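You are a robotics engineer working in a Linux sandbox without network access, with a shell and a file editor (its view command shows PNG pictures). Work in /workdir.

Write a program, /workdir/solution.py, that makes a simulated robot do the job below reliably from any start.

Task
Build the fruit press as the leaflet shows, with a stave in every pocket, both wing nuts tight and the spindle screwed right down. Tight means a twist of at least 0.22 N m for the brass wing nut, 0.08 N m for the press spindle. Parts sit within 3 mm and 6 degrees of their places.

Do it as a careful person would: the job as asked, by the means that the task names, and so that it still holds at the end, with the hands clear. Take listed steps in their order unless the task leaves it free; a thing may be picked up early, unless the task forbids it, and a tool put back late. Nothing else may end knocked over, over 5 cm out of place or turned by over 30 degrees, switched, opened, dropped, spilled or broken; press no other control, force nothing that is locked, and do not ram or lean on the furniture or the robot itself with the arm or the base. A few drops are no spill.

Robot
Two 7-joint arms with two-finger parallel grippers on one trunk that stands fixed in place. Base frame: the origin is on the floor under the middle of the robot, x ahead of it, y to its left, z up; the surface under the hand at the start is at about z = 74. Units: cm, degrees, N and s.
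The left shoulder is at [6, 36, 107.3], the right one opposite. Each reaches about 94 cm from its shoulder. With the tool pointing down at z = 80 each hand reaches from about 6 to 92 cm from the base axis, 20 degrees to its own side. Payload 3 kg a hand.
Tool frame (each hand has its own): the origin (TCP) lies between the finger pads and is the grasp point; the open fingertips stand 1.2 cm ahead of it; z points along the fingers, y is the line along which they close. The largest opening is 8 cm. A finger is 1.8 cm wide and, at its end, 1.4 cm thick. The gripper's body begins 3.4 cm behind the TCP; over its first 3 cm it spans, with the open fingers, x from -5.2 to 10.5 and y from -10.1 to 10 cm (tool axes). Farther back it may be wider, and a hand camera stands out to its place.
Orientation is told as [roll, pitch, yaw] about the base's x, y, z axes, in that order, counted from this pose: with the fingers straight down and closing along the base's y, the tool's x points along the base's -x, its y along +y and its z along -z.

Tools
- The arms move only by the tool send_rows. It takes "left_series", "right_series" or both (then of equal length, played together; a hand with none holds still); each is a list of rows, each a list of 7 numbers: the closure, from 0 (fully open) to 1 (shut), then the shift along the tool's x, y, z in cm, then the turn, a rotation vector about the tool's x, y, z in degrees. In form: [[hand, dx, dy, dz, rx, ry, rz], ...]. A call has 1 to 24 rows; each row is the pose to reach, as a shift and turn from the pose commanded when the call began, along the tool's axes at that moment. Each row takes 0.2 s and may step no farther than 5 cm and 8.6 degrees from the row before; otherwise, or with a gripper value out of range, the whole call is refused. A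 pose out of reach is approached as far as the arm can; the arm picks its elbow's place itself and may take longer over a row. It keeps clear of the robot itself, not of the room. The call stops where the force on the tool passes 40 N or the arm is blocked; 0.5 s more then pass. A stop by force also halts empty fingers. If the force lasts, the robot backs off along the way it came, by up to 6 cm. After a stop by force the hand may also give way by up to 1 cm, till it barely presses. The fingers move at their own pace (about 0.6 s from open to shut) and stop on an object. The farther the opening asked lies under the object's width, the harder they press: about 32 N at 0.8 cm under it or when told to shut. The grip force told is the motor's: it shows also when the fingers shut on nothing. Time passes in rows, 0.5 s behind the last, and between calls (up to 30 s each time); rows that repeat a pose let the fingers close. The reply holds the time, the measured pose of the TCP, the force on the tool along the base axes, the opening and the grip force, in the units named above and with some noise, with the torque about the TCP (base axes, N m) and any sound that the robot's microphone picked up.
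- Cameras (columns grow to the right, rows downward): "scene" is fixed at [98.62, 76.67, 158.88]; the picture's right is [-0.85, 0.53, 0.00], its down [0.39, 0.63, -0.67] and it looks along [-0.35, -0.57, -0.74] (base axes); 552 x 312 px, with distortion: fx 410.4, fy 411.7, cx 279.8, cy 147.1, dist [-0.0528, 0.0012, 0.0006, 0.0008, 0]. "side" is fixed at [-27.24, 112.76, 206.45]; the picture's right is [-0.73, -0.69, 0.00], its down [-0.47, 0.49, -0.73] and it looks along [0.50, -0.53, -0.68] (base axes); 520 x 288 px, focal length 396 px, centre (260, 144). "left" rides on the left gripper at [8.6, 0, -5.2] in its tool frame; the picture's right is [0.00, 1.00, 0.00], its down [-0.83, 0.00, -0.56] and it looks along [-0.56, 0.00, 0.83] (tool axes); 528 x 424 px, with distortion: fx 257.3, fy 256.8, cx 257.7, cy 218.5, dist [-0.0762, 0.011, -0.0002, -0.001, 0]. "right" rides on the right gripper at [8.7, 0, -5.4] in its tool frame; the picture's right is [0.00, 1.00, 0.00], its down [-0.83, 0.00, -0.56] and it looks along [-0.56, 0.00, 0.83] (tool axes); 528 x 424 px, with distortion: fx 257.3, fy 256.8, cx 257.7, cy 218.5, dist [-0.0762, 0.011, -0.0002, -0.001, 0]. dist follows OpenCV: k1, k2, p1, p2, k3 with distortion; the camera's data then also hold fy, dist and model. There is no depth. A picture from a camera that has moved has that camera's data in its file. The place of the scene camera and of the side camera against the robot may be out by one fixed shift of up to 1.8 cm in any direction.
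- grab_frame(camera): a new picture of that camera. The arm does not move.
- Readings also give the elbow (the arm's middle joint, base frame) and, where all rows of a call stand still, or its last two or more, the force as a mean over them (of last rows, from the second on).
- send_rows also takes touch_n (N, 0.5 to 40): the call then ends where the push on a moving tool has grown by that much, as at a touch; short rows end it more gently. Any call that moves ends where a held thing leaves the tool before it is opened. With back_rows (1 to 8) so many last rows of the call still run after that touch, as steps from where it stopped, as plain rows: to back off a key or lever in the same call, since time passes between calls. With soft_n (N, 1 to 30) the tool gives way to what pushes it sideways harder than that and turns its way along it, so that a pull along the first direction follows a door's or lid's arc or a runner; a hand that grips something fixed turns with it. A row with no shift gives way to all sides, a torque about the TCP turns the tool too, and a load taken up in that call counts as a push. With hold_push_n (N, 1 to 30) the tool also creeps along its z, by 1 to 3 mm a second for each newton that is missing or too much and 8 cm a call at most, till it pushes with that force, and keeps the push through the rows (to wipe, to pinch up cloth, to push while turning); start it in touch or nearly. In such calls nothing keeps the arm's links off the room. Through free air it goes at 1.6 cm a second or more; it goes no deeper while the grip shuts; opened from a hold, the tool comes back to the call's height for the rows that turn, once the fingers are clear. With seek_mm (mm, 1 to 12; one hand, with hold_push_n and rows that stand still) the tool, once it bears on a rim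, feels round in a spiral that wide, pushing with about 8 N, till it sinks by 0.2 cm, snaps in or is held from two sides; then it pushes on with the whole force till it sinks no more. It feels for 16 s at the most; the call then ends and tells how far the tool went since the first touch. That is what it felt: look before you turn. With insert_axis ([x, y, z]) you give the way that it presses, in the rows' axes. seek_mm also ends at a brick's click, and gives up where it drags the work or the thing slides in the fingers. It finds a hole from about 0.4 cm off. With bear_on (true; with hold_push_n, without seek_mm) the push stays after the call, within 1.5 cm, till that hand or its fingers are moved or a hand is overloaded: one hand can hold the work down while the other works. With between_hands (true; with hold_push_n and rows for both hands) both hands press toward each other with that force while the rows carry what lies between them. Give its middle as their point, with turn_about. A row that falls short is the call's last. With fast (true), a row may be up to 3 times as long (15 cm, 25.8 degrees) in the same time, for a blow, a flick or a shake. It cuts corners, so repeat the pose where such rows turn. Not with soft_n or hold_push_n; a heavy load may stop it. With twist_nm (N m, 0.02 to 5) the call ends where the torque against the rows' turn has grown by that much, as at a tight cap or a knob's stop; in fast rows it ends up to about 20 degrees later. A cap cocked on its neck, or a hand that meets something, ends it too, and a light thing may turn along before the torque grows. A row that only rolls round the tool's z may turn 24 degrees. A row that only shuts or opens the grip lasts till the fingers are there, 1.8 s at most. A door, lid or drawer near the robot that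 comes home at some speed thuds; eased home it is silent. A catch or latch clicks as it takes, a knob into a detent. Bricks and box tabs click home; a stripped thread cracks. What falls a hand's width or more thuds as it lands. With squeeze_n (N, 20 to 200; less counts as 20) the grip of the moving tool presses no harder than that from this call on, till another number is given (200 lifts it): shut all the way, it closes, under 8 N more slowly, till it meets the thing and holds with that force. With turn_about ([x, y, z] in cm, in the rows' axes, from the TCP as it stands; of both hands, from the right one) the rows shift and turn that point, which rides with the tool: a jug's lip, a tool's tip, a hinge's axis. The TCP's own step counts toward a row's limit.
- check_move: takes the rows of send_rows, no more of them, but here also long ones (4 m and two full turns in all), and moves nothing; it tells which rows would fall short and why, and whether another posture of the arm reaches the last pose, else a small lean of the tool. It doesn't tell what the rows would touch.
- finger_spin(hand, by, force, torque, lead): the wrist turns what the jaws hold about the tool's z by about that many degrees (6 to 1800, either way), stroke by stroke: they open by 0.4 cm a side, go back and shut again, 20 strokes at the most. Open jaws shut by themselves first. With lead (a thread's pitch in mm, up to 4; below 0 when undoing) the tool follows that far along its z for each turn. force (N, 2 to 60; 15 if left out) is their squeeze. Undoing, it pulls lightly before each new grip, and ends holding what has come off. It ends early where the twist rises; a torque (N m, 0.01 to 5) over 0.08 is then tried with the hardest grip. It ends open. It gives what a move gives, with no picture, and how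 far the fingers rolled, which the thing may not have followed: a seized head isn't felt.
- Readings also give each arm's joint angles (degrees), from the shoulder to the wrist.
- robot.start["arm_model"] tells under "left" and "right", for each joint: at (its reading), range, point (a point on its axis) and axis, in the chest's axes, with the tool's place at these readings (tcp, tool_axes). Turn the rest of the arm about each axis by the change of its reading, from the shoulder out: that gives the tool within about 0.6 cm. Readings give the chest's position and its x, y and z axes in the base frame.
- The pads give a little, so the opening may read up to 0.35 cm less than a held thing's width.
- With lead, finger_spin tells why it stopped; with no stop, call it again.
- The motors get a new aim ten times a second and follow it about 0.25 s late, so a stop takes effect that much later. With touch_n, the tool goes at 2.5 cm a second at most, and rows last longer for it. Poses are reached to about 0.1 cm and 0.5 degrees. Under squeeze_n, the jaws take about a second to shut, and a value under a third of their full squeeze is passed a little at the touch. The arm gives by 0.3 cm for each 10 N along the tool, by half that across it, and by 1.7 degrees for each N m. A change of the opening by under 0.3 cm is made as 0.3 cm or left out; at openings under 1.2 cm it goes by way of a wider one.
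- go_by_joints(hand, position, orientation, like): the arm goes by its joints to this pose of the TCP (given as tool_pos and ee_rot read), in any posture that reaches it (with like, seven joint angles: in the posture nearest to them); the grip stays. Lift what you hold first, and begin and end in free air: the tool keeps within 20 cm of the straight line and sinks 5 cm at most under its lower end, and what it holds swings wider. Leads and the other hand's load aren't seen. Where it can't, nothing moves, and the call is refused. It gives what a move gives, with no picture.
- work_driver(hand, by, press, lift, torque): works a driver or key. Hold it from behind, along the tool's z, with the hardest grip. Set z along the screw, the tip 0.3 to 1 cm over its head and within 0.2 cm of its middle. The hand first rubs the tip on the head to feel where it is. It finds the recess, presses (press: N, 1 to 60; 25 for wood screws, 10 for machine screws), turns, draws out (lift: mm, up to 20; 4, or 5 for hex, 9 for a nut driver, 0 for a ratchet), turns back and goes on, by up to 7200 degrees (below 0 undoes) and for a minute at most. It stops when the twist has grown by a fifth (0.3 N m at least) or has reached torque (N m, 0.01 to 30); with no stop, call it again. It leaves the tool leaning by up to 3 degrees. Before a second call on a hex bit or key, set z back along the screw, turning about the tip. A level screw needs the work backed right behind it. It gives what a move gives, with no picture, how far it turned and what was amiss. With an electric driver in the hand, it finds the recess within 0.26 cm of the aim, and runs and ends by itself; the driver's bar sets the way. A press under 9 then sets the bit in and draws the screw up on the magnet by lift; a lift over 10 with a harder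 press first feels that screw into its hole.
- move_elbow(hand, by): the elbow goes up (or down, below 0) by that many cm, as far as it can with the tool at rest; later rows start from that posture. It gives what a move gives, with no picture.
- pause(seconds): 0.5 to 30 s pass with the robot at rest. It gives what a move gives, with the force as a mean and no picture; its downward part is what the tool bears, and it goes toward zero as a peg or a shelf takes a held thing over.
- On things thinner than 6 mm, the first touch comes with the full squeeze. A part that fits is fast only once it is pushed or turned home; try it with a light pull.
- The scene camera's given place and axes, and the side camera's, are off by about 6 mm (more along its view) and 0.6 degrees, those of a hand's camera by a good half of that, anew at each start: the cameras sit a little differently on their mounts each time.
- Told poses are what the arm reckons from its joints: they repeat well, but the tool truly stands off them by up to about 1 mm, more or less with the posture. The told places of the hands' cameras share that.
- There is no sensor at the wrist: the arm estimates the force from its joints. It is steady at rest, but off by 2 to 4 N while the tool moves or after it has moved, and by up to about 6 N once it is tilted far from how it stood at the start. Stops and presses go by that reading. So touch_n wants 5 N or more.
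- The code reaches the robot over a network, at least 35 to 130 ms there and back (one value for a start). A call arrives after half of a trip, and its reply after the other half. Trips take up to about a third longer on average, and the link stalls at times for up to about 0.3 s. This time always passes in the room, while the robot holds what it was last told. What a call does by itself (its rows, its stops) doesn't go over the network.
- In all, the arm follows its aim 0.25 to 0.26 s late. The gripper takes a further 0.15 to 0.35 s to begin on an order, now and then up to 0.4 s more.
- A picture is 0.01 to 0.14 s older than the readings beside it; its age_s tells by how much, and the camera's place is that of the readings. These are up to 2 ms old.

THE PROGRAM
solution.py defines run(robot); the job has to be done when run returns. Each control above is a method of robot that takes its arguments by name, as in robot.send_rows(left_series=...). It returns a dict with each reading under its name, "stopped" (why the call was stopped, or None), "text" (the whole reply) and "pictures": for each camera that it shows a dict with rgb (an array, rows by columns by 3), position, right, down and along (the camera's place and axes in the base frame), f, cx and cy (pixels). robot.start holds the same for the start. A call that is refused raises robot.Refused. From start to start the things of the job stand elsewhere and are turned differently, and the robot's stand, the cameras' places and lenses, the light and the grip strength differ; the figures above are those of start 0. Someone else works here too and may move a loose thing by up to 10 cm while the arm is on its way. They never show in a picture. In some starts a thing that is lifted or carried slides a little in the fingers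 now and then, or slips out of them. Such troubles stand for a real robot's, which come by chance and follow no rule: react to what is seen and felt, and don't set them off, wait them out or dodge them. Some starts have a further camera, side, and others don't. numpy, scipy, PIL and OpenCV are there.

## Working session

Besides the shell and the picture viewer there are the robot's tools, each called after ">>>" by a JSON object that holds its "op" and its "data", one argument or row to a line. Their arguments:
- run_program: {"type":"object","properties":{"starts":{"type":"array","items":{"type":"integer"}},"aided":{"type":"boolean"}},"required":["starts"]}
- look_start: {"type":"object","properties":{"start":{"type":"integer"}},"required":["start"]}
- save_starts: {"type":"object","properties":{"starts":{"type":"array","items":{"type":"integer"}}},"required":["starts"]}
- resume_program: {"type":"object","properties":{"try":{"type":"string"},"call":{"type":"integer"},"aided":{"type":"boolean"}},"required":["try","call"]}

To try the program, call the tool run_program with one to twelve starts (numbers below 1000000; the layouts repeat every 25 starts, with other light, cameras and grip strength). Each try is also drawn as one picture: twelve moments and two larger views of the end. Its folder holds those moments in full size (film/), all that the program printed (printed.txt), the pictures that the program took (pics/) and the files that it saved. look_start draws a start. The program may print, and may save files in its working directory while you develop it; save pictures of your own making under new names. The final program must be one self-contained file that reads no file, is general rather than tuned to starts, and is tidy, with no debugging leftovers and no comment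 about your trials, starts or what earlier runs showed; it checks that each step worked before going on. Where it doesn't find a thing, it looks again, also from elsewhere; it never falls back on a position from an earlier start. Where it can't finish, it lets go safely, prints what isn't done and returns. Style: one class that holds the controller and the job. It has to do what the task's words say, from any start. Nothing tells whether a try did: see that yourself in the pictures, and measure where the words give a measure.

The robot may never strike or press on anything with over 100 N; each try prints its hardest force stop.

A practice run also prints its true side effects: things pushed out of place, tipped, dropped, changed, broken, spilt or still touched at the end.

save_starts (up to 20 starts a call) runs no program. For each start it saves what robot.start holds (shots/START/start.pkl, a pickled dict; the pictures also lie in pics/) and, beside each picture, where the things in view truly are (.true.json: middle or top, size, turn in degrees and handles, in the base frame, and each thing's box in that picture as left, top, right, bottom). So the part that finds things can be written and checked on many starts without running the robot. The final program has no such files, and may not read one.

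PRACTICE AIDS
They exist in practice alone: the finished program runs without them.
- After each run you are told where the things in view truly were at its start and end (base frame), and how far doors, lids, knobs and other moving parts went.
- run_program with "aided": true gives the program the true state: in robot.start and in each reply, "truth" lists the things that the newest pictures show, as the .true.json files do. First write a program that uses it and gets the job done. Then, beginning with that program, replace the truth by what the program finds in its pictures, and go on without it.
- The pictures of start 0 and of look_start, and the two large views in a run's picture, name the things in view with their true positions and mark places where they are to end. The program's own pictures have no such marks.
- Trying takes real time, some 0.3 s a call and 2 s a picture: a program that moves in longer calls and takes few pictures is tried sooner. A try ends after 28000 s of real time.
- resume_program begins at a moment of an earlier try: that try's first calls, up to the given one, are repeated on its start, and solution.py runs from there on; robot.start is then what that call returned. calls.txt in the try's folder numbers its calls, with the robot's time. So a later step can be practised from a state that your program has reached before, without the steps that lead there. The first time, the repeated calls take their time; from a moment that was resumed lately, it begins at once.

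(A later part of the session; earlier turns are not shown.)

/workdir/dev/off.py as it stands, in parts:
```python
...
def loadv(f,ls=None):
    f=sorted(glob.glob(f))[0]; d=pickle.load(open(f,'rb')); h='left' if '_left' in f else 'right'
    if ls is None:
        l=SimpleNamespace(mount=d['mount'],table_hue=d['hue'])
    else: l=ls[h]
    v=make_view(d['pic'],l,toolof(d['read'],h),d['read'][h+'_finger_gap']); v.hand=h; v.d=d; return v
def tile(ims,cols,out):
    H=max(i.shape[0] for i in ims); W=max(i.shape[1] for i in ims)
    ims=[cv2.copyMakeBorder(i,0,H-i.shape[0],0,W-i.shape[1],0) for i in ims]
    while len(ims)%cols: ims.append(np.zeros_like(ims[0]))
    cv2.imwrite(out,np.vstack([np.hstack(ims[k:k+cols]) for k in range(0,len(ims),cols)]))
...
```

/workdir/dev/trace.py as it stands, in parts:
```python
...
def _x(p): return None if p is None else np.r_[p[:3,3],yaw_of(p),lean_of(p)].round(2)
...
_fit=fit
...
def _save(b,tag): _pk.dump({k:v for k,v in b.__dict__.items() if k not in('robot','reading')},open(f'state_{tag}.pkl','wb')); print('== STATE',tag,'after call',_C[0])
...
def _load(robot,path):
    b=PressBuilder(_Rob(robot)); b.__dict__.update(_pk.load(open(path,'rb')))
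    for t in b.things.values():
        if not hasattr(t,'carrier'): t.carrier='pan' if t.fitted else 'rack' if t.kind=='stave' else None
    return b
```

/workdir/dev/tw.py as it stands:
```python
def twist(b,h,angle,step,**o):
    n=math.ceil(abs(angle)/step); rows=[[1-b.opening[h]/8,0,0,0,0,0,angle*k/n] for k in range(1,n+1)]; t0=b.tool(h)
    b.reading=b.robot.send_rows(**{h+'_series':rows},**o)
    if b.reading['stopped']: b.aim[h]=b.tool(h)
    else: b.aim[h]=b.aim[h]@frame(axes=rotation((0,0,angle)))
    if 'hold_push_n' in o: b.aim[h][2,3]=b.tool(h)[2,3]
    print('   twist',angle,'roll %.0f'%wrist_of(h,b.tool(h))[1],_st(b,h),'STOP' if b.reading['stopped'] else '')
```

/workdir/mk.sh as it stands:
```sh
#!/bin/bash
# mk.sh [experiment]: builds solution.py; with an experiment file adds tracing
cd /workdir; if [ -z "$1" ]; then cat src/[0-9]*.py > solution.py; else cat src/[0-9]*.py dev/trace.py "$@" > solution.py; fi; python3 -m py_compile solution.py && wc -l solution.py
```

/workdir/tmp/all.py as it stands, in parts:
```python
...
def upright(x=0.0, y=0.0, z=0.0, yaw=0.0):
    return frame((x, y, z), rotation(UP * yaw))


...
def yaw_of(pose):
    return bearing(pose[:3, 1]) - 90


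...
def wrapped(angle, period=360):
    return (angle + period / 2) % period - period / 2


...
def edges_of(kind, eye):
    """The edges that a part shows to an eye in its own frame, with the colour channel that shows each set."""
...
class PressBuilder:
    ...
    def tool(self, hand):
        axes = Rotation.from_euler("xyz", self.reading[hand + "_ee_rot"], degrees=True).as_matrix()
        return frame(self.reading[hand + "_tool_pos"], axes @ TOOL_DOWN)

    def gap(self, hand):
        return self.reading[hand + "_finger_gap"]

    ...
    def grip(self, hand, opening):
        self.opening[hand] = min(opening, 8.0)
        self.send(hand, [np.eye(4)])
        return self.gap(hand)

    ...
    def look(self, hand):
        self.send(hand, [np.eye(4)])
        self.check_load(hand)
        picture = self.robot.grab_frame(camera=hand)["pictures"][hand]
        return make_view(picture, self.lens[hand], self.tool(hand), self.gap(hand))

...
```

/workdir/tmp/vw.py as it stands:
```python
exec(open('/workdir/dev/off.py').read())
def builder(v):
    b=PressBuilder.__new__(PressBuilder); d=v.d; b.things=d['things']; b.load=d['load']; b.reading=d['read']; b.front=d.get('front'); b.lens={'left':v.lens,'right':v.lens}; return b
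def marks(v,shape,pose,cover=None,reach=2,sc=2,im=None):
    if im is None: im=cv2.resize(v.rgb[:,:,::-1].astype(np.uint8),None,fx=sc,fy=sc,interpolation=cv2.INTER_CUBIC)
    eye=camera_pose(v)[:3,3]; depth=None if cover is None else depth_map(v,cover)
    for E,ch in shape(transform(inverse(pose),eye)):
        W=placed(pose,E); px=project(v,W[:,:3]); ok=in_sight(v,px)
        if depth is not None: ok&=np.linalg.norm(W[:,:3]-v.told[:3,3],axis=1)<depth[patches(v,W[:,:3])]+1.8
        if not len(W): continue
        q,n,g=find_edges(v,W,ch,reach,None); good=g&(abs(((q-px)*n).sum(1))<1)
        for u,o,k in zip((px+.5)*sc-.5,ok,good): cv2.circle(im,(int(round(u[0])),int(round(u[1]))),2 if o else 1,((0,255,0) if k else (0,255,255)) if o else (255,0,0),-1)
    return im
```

>>> {"op": "resume_program", "data": {
  "try": "019_start0",
  "call": 420
}}

```text
start 0: the program ran to its end; ended at 681 s after 89 calls; force stops 0; side effects: none; picture: runs/020_start0/film.png
truly, at the start (base frame, cm): press pan middle [67.7, 14.7, 81.7], turned -173.0 degrees; drain plate middle [89.2, 35.8, 75.3], turned 173.0 degrees; beech stave middle [49.4, 49.0, 79.0], turned -86.0 degrees; beech stave middle [49.7, 43.6, 79.0], turned -86.0 degrees; beech stave middle [50.1, 38.2, 79.0], turned -86.0 degrees; beech stave middle [50.5, 32.8, 79.0], turned -86.0 degrees; beech stave middle [54.4, 49.3, 79.0], turned -86.0 degrees; beech stave middle [54.7, 43.9, 79.0], turned -86.0 degrees; beech stave middle [55.1, 38.6, 79.0], turned -86.0 degrees; beech stave middle [55.5, 33.2, 79.0], turned -86.0 degrees; beech stave middle [59.3, 49.7, 79.0], turned -86.0 degrees; beech stave middle [59.7, 44.3, 79.0], turned -86.0 degrees; beech stave middle [60.1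, 38.9, 79.0], turned -86.0 degrees; beech stave middle [60.5, 33.5, 79.0], turned -86.0 degrees; red hoop middle [72.5, -11.6, 74.8], turned -95.0 degrees; pressure plate middle [71.2, 47.6, 76.7], turned -87.0 degrees
truly, at the end (base frame, cm): press pan middle [58.3, 9.3, 81.7], turned 163.0 degrees; drain plate middle [58.0, 8.1, 78.3], turned -39.0 degrees; beech stave middle [53.4, 10.9, 81.5], turned -122.0 degrees; beech stave middle [55.4, 12.7, 81.5], turned -152.0 degrees; beech stave middle [58.1, 13.4, 81.5], turned -2.0 degrees; beech stave middle [60.7, 12.6, 81.5], turned -32.0 degrees; beech stave middle [62.6, 10.6, 81.5], turned -61.0 degrees; beech stave middle [63.2, 7.9, 81.5], turned -92.0 degrees; beech stave middle [62.4, 5.3, 81.5], turned -122.0 degrees; beech stave middle [60.5, 3.5, 81.5], turned -151.0 degrees; beech stave middle [57.8, 2.9, 81.5], turned -2.0 degrees; beech stave middle [55.2, 3.6, 81.5], turned -32.0 degrees; beech stave middle [53.3, 5.6, 81.5], turned -61.0 degrees; beech stave middle [52.7, 8.3, 81.5], turned -91.0 degrees; red hoop middle [57.9, 8.2, 85.4], turned -16.0 degrees; pressure plate middle [58.0, 8.0, 82.3], turned -134.0 degrees
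 -266.4     0.14] F[0.4, -1.2, -0.1] M[0.03, 0.16, 0.14] gap 1.63 
ang 48 gap 1.63 M 0.14 0.11 open 0.12 d -0.01
   closed 1.63 0.1
   twist 8 roll -8 c431 t604.8 r [47.42 11.28 89.97 85.8   0.22] F[-0.2, -0.3, -0.7] M[0.05, 0.19, 0.23] gap 1.63 
ang 56 gap 1.63 M 0.23 0.22 open 0.19 d 0.03
   closed 1.63 0.1
   twist 8 roll -16 c437 t610.6 r [47.42 11.28 89.96 77.4   0.32] F[1.6, -0.8, -0.8] M[0.07, 0.31, -0.01] gap 1.62 
ang 64 gap 1.62 M -0.01 0.0 open 0.0 d 0.00
   closed 1.62 -0.01
   twist 8 roll -24 c443 t616.3 r [47.43 11.27 89.96 69.6   0.5 ] F[-0.1, 0.2, 0.2] M[-0.19, 0.09, -0.08] gap 1.62 
ang 72 gap 1.62 M -0.08 -0.1 open -0.1 d 0.00
   closed 1.62 -0.1
   twist 8 roll -32 c449 t621.7 r [47.42 11.28 89.96 61.4   0.32] F[-0.8, 1.2, 0.8] M[-0.02, 0.05, 0.07] gap 1.62 
ang 80 gap 1.62 M 0.07 0.08 open 0.07 d 0.01
   closed 1.62 0.05
   twist 8 roll -40 c455 t627.7 r [47.42 11.28 89.96 53.6   0.5 ] F[0.2, 1.1, 1.8] M[-0.17, 0.16, 0.12] gap 1.62 
ang 88 gap 1.62 M 0.12 0.11 open 0.14 d -0.03
   closed 1.62 0.12
   twist 8 roll -48 c461 t633.2 r [47.42 11.28 89.96 45.5   0.51] F[-0.8, -0.5, 0.1] M[-0.05, -0.16, 0.15] gap 1.62 
ang 96 gap 1.62 M 0.15 0.12 open 0.14 d -0.02
   closed 1.62 0.12
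   twist 8 roll -56 c467 t639.1 r [47.41 11.28 89.96 37.6   0.41] F[0.5, -1.4, 1.2] M[0.07, 0.13, -0.02] gap 1.61 
ang 104 gap 1.61 M -0.02 -0.07 open -0.05 d -0.02
   closed 1.61 -0.07
   twist 8 roll -64 c473 t645.5 r [47.41 11.28 89.95 29.5   0.42] F[-0.1, -0.4, 1.5] M[0.15, 0.15, 0.12] gap 1.61 
ang 112 gap 1.61 M 0.12 0.08 open 0.1 d -0.02
   closed 1.61 0.07
   twist 8 roll -72 c479 t651.7 r [47.42 11.28 89.96 21.4   0.5 ] F[-0.4, -1.2, 2.4] M[0.16, 0.16, 0.0] gap 1.58 
ang 120 gap 1.58 M 0.0 -0.03 open 0.02 d -0.05
   closed 1.58 0.0
   twist 8 roll -80 c485 t657.1 r [47.43 11.28 89.96 13.8   0.5 ] F[0.4, -0.1, 0.8] M[0.13, 0.37, -0.11] gap 1.57 
ang 128 gap 1.57 M -0.11 -0.12 open -0.12 d 0.00
   closed 1.56 -0.14
   twist 8 roll -88 c491 t663.3 r [47.43 11.28 89.96  5.7   0.5 ] F[0.9, 1.1, 0.2] M[-0.06, 0.21, 0.22] gap 1.56 
ang 136 gap 1.56 M 0.22 0.21 open 0.2 d 0.01
   closed 1.56 0.19
   twist 8 roll -96 c497 t669.2 r [47.43 11.28 89.96 -2.4   0.5 ] F[0.4, 1.6, 2.0] M[-0.11, 0.08, 0.08] gap 1.56 
ang 144 gap 1.56 M 0.08 0.05 open 0.06 d -0.01
   closed 1.56 0.06
   twist 8 roll -104 c503 t675.2 r [ 47.43  11.28  89.96 -10.5    0.14] F[-1.2, -0.7, 0.6] M[0.03, -0.07, 0.0] gap 1.56 
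ang 152 gap 1.56 M 0.0 0.0 open -0.01 d 0.01
   closed 1.56 -0.01
end
```

```bash
cd /workdir && python3 - <<'E'
exec(open('/workdir/tmp/vw.py').read())
ims=[]
for f in sorted(glob.glob('runs/020_start0/v*')):
    v=loadv(f); ims.append(cv2.resize(v.rgb[::-1,::-1,::-1].astype(np.uint8)[30:150,220:325],None,fx=2,fy=2,interpolation=cv2.INTER_CUBIC))
tile(ims,7,'tmp/o.png')
E
```

```text
(no output)
```

View /workdir/tmp/o.png

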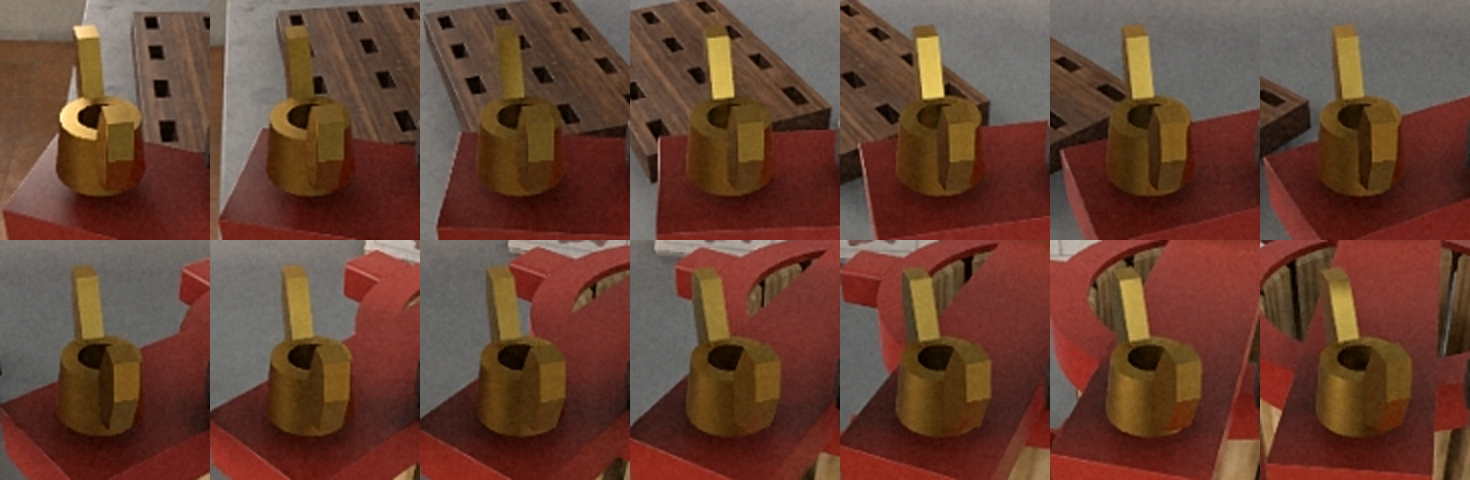

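```bash
cd /workdir && cat > dev/x2.py <<'E'
def run(robot):
    b=_load(robot,'/workdir/runs/019_start0/state_seated.pkl'); _C[0]=420; h='right'; b.aim[h]=b.tool(h)
    def height(vs):
        p0=upright(*b.tool(h)[:2,3],88.7,yaw_of(b.tool(h))+8); p,sh,_=_fit(vs,lambda e:edges_of('nut',e),p0,(.1,.1,.4,0,0,10),(12,9,7,5,3,2)); print('  NUT',_x(p),'%.2f'%sh,'lag %.0f'%wrapped(yaw_of(p)-yaw_of(b.tool(h)),180))
    for k in range(10):
        b.grip(h,4.4); v=b.look(h); twist(b,h,-180,23); height([v,b.look(h)]); b.grip(h,0); _save(b,f's{k}')
        twist(b,h,180,10,twist_nm=0.33)
        if b.reading['stopped']: break
    for k in range(8):
        m0=b.reading[h+'_torque'][2]; g=b.gap(h)
        b.reading=b.robot.pause(seconds=0.5); m1=b.reading[h+'_torque'][2]; b.grip(h,4.4); m2=b.reading[h+'_torque'][2]
        print(f'gap {g} M {m0} {m1} open {m2} d {m1-m2:.2f}'); height([b.look(h)])
        b.grip(h,0); print('   closed',b.gap(h),b.reading[h+'_torque'][2]); twist(b,h,6,2)
    b.grip(h,4.4); print('end')
E
./mk.sh dev/tw.py dev/x2.py
```

```text
1166 solution.py
```

>>> {"op": "resume_program", "data": {
  "try": "019_start0",
  "call": 420
}}

```text
start 0: the program ran to its end; ended at 707 s after 97 calls; force stops 0; side effects: none; picture: runs/021_start0/film.png
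truly, at the start (base frame, cm): press pan middle [67.7, 14.7, 81.7], turned -173.0 degrees; drain plate middle [89.2, 35.8, 75.3], turned 173.0 degrees; beech stave middle [49.4, 49.0, 79.0], turned -86.0 degrees; beech stave middle [49.7, 43.6, 79.0], turned -86.0 degrees; beech stave middle [50.1, 38.2, 79.0], turned -86.0 degrees; beech stave middle [50.5, 32.8, 79.0], turned -86.0 degrees; beech stave middle [54.4, 49.3, 79.0], turned -86.0 degrees; beech stave middle [54.7, 43.9, 79.0], turned -86.0 degrees; beech stave middle [55.1, 38.6, 79.0], turned -86.0 degrees; beech stave middle [55.5, 33.2, 79.0], turned -86.0 degrees; beech stave middle [59.3, 49.7, 79.0], turned -86.0 degrees; beech stave middle [59.7, 44.3, 79.0], turned -86.0 degrees; beech stave middle [60.1, 38.9, 79.0], turned -86.0 degrees; beech stave middle [60.5, 33.5, 79.0], turned -86.0 degrees; red hoop middle [72.5, -11.6, 74.8], turned -95.0 degrees; pressure plate middle [71.2, 47.6, 76.7], turned -87.0 degrees
truly, at the end (base frame, cm): press pan middle [58.3, 9.3, 81.7], turned 163.0 degrees; drain plate middle [58.0, 8.1, 78.3], turned -39.0 degrees; beech stave middle [53.4, 10.9, 81.5], turned -122.0 degrees; beech stave middle [55.4, 12.7, 81.5], turned -152.0 degrees; beech stave middle [58.1, 13.4, 81.5], turned -2.0 degrees; beech stave middle [60.7, 12.6, 81.5], turned -32.0 degrees; beech stave middle [62.6, 10.6, 81.5], turned -62.0 degrees; beech stave middle [63.2, 7.9, 81.5], turned -92.0 degrees; beech stave middle [62.4, 5.3, 81.5], turned -122.0 degrees; beech stave middle [60.5, 3.5, 81.5], turned -151.0 degrees; beech stave middle [57.8, 2.9, 81.5], turned -2.0 degrees; beech stave middle [55.2, 3.6, 81.5], turned -32.0 degrees; beech stave middle [53.3, 5.6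, 81.5], turned -62.0 degrees; beech stave middle [52.7, 8.3, 81.5], turned -91.0 degrees; red hoop middle [57.9, 8.2, 85.4], turned -16.0 degrees; pressure plate middle [58.0, 8.0, 82.3], turned -134.0 degrees
47.38   11.24   88.74 -196.03    0.  ] 0.78 lag 23
== STATE s4 after call 459
   twist 180 roll -132 c460 t650.0 r [ 47.4   11.29  89.9  -38.5    0.14] F[2.0, 0.3, -3.0] M[0.08, 0.47, 0.08] gap 1.54 
   twist -180 roll 48 c464 t654.9 r [  47.45   11.28   90.02 -218.1     0.22] F[-0.9, -0.1, 1.3] M[0.01, -0.01, 0.0] gap 4.44 
  NUT [  47.37   11.24   88.64 -195.68    0.  ] 0.73 lag 23
== STATE s5 after call 467
      !! 468 send_rows ['stopped in row 15 (right hand): the torque grew by the amount asked; the commanded pose is now the measured one']
   twist 180 roll -88 c468 t661.0 r [47.41 11.28 90.02  6.1   0.14] F[-0.5, -1.2, 0.4] M[0.07, 0.25, 0.08] gap 1.52 STOP
gap 1.52 M 0.08 0.1 open 0.05 d 0.05
  NUT [47.33 11.26 88.66 34.39  0.  ] 0.65 lag 28
   closed 1.52 0.11
   twist 6 roll -93 c474 t666.8 r [47.42 11.29 90.04  1.2   0.1 ] F[0.8, -0.2, 0.0] M[0.05, 0.14, 0.56] gap 1.56 
gap 1.56 M 0.56 0.45 open 0.15 d 0.30
  NUT [47.34 11.26 88.67 21.04  0.  ] 0.63 lag 21
   closed 1.57 0.39
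   twist 6 roll -98 c480 t672.8 r [47.42 11.29 90.04 -4.7   0.14] F[2.2, 2.0, 2.1] M[-0.14, 0.43, 0.63] gap 1.58 
gap 1.58 M 0.63 0.46 open 0.13 d 0.33
  NUT [47.32 11.31 88.66 16.89  0.  ] 0.58 lag 23
   closed 1.59 0.47
   twist 6 roll -104 c486 t678.5 r [ 47.42  11.29  90.03 -10.6    0.22] F[1.5, 0.1, -0.6] M[-0.02, 0.15, 0.69] gap 1.59 
gap 1.59 M 0.69 0.62 open 0.0 d 0.62
  NUT [47.3  11.28 88.69 11.53  0.  ] 0.55 lag 24
   closed 1.62 0.32
   twist 6 roll -110 c492 t683.8 r [ 47.42  11.29  90.04 -16.4    0.22] F[0.3, -1.6, 2.7] M[-0.14, 0.47, 1.03] gap 1.62 
gap 1.62 M 1.03 0.76 open 0.09 d 0.67
  NUT [47.31 11.29 88.65  7.43  0.  ] 0.58 lag 25
   closed 1.62 0.69
   twist 6 roll -116 c498 t689.6 r [ 47.42  11.29  90.04 -22.3    0.14] F[-0.2, -1.8, 2.9] M[-0.19, 0.57, 1.13] gap 1.63 
gap 1.63 M 1.13 0.76 open 0.11 d 0.65
  NUT [47.36 11.3  88.62  1.09  0.  ] 0.56 lag 25
   closed 1.64 0.69
   twist 6 roll -122 c504 t694.9 r [ 47.42  11.29  90.04 -27.9    0.  ] F[3.0, -0.4, 0.0] M[0.19, 0.26, 1.01] gap 1.65 
gap 1.65 M 1.01 0.72 open -0.01 d 0.73
  NUT [ 47.32  11.32  88.66 -10.63   0.  ] 0.52 lag 19
   closed 1.68 0.68
   twist 6 roll -128 c510 t700.2 r [ 47.41  11.29  90.04 -33.8    0.  ] F[0.1, -3.0, 2.7] M[0.06, 0.71, 1.44] gap 1.69 
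gap 1.69 M 1.44 0.97 open 0.1 d 0.87
  NUT [ 47.28  11.33  88.69 -35.76   0.  ] 0.52 lag 0
   closed 1.71 0.79
   twist 6 roll -133 c516 t706.0 r [ 47.41  11.29  90.05 -39.4    0.1 ] F[-1.0, -4.8, 3.9] M[0.15, 0.2, 1.5] gap 1.71 
end
```

```bash
cd /workdir && grep -v 'twist -180' runs/021_start0/printed.txt | cut -c1-150 | head -36
```

```text
  NUT [  47.38   11.26   88.97 -208.86    0.  ] 0.65 lag 10
== STATE s0 after call 427
   twist 180 roll -132 c428 t601.7 r [ 47.44  11.26  89.95 -38.5    0.45] F[0.1, -1.4, 0.0] M[0.09, -0.02, 0.04] gap 1.57 
  NUT [  47.34   11.26   88.91 -199.59    0.  ] 0.70 lag 19
== STATE s1 after call 435
   twist 180 roll -132 c436 t612.0 r [ 47.39  11.29  89.97 -38.7    0.1 ] F[-1.2, 1.7, 2.0] M[-0.15, 0.03, -0.02] gap 1.55 
  NUT [  47.37   11.23   88.86 -197.5     0.  ] 0.76 lag 21
== STATE s2 after call 443
   twist 180 roll -132 c444 t625.6 r [ 47.41  11.28  89.94 -38.7    0.45] F[1.2, 0.4, 0.4] M[0.09, 0.04, 0.09] gap 1.55 
  NUT [  47.38   11.25   88.79 -196.85    0.  ] 0.77 lag 22
== STATE s3 after call 451
   twist 180 roll -132 c452 t638.2 r [ 47.42  11.27  89.99 -38.4    0.2 ] F[0.1, -1.3, 0.7] M[-0.17, 0.18, 0.19] gap 1.53 
  NUT [  47.38   11.24   88.74 -196.03    0.  ] 0.78 lag 23
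== STATE s4 after call 459
   twist 180 roll -132 c460 t650.0 r [ 47.4   11.29  89.9  -38.5    0.14] F[2.0, 0.3, -3.0] M[0.08, 0.47, 0.08] gap 1.54 
  NUT [  47.37   11.24   88.64 -195.68    0.  ] 0.73 lag 23
== STATE s5 after call 467
      !! 468 send_rows ['stopped in row 15 (right hand): the torque grew by the amount asked; the commanded pose is now the measured one']
   twist 180 roll -88 c468 t661.0 r [47.41 11.28 90.02  6.1   0.14] F[-0.5, -1.2, 0.4] M[0.07, 0.25, 0.08] gap 1.52 STOP
gap 1.52 M 0.08 0.1 open 0.05 d 0.05
  NUT [47.33 11.26 88.66 34.39  0.  ] 0.65 lag 28
   closed 1.52 0.11
   twist 6 roll -93 c474 t666.8 r [47.42 11.29 90.04  1.2   0.1 ] F[0.8, -0.2, 0.0] M[0.05, 0.14, 0.56] gap 1.56 
gap 1.56 M 0.56 0.45 open 0.15 d 0.30
  NUT [47.34 11.26 88.67 21.04  0.  ] 0.63 lag 21
   closed 1.57 0.39
   twist 6 roll -98 c480 t672.8 r [47.42 11.29 90.04 -4.7   0.14] F[2.2, 2.0, 2.1] M[-0.14, 0.43, 0.63] gap 1.58 
gap 1.58 M 0.63 0.46 open 0.13 d 0.33
  NUT [47.32 11.31 88.66 16.89  0.  ] 0.58 lag 23
   closed 1.59 0.47
   twist 6 roll -104 c486 t678.5 r [ 47.42  11.29  90.03 -10.6    0.22] F[1.5, 0.1, -0.6] M[-0.02, 0.15, 0.69] gap 1.59 
gap 1.59 M 0.69 0.62 open 0.0 d 0.62
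  NUT [47.3  11.28 88.69 11.53  0.  ] 0.55 lag 24
   closed 1.62 0.32
   twist 6 roll -110 c492 t683.8 r [ 47.42  11.29  90.04 -16.4    0.22] F[0.3, -1.6, 2.7] M[-0.14, 0.47, 1.03] gap 1.62 
gap 1.62 M 1.03 0.76 open 0.09 d 0.67
```

```bash
cd /workdir; ls; ls runs | tail -5; wc -l src/*.py dev/*.py; cat mk.sh
```

```text
__pycache__
dev
mk.sh
pics
runs
shots
solution.py
src
start0
tmp
017_start0
018_start0
019_start0
020_start0
021_start0
   89 src/1_geometry.py
  204 src/2_shapes.py
  215 src/3_vision.py
   95 src/4_room.py
  138 src/5_arms.py
  149 src/6_eyes.py
  119 src/7_handling.py
   90 src/8_job.py
   27 dev/cam.py
   42 dev/e1.py
   19 dev/e2.py
   53 dev/lib0.py
   65 dev/lib1.py
   77 dev/lib2.py
   30 dev/off.py
   46 dev/trace.py
    7 dev/tw.py
   79 dev/vis.py
    9 dev/x1.py
   14 dev/x2.py
 1567 total
#!/bin/bash
# mk.sh [experiment]: builds solution.py; with an experiment file adds tracing
cd /workdir; if [ -z "$1" ]; then cat src/[0-9]*.py > solution.py; else cat src/[0-9]*.py dev/trace.py "$@" > solution.py; fi; python3 -m py_compile solution.py && wc -l solution.py
```

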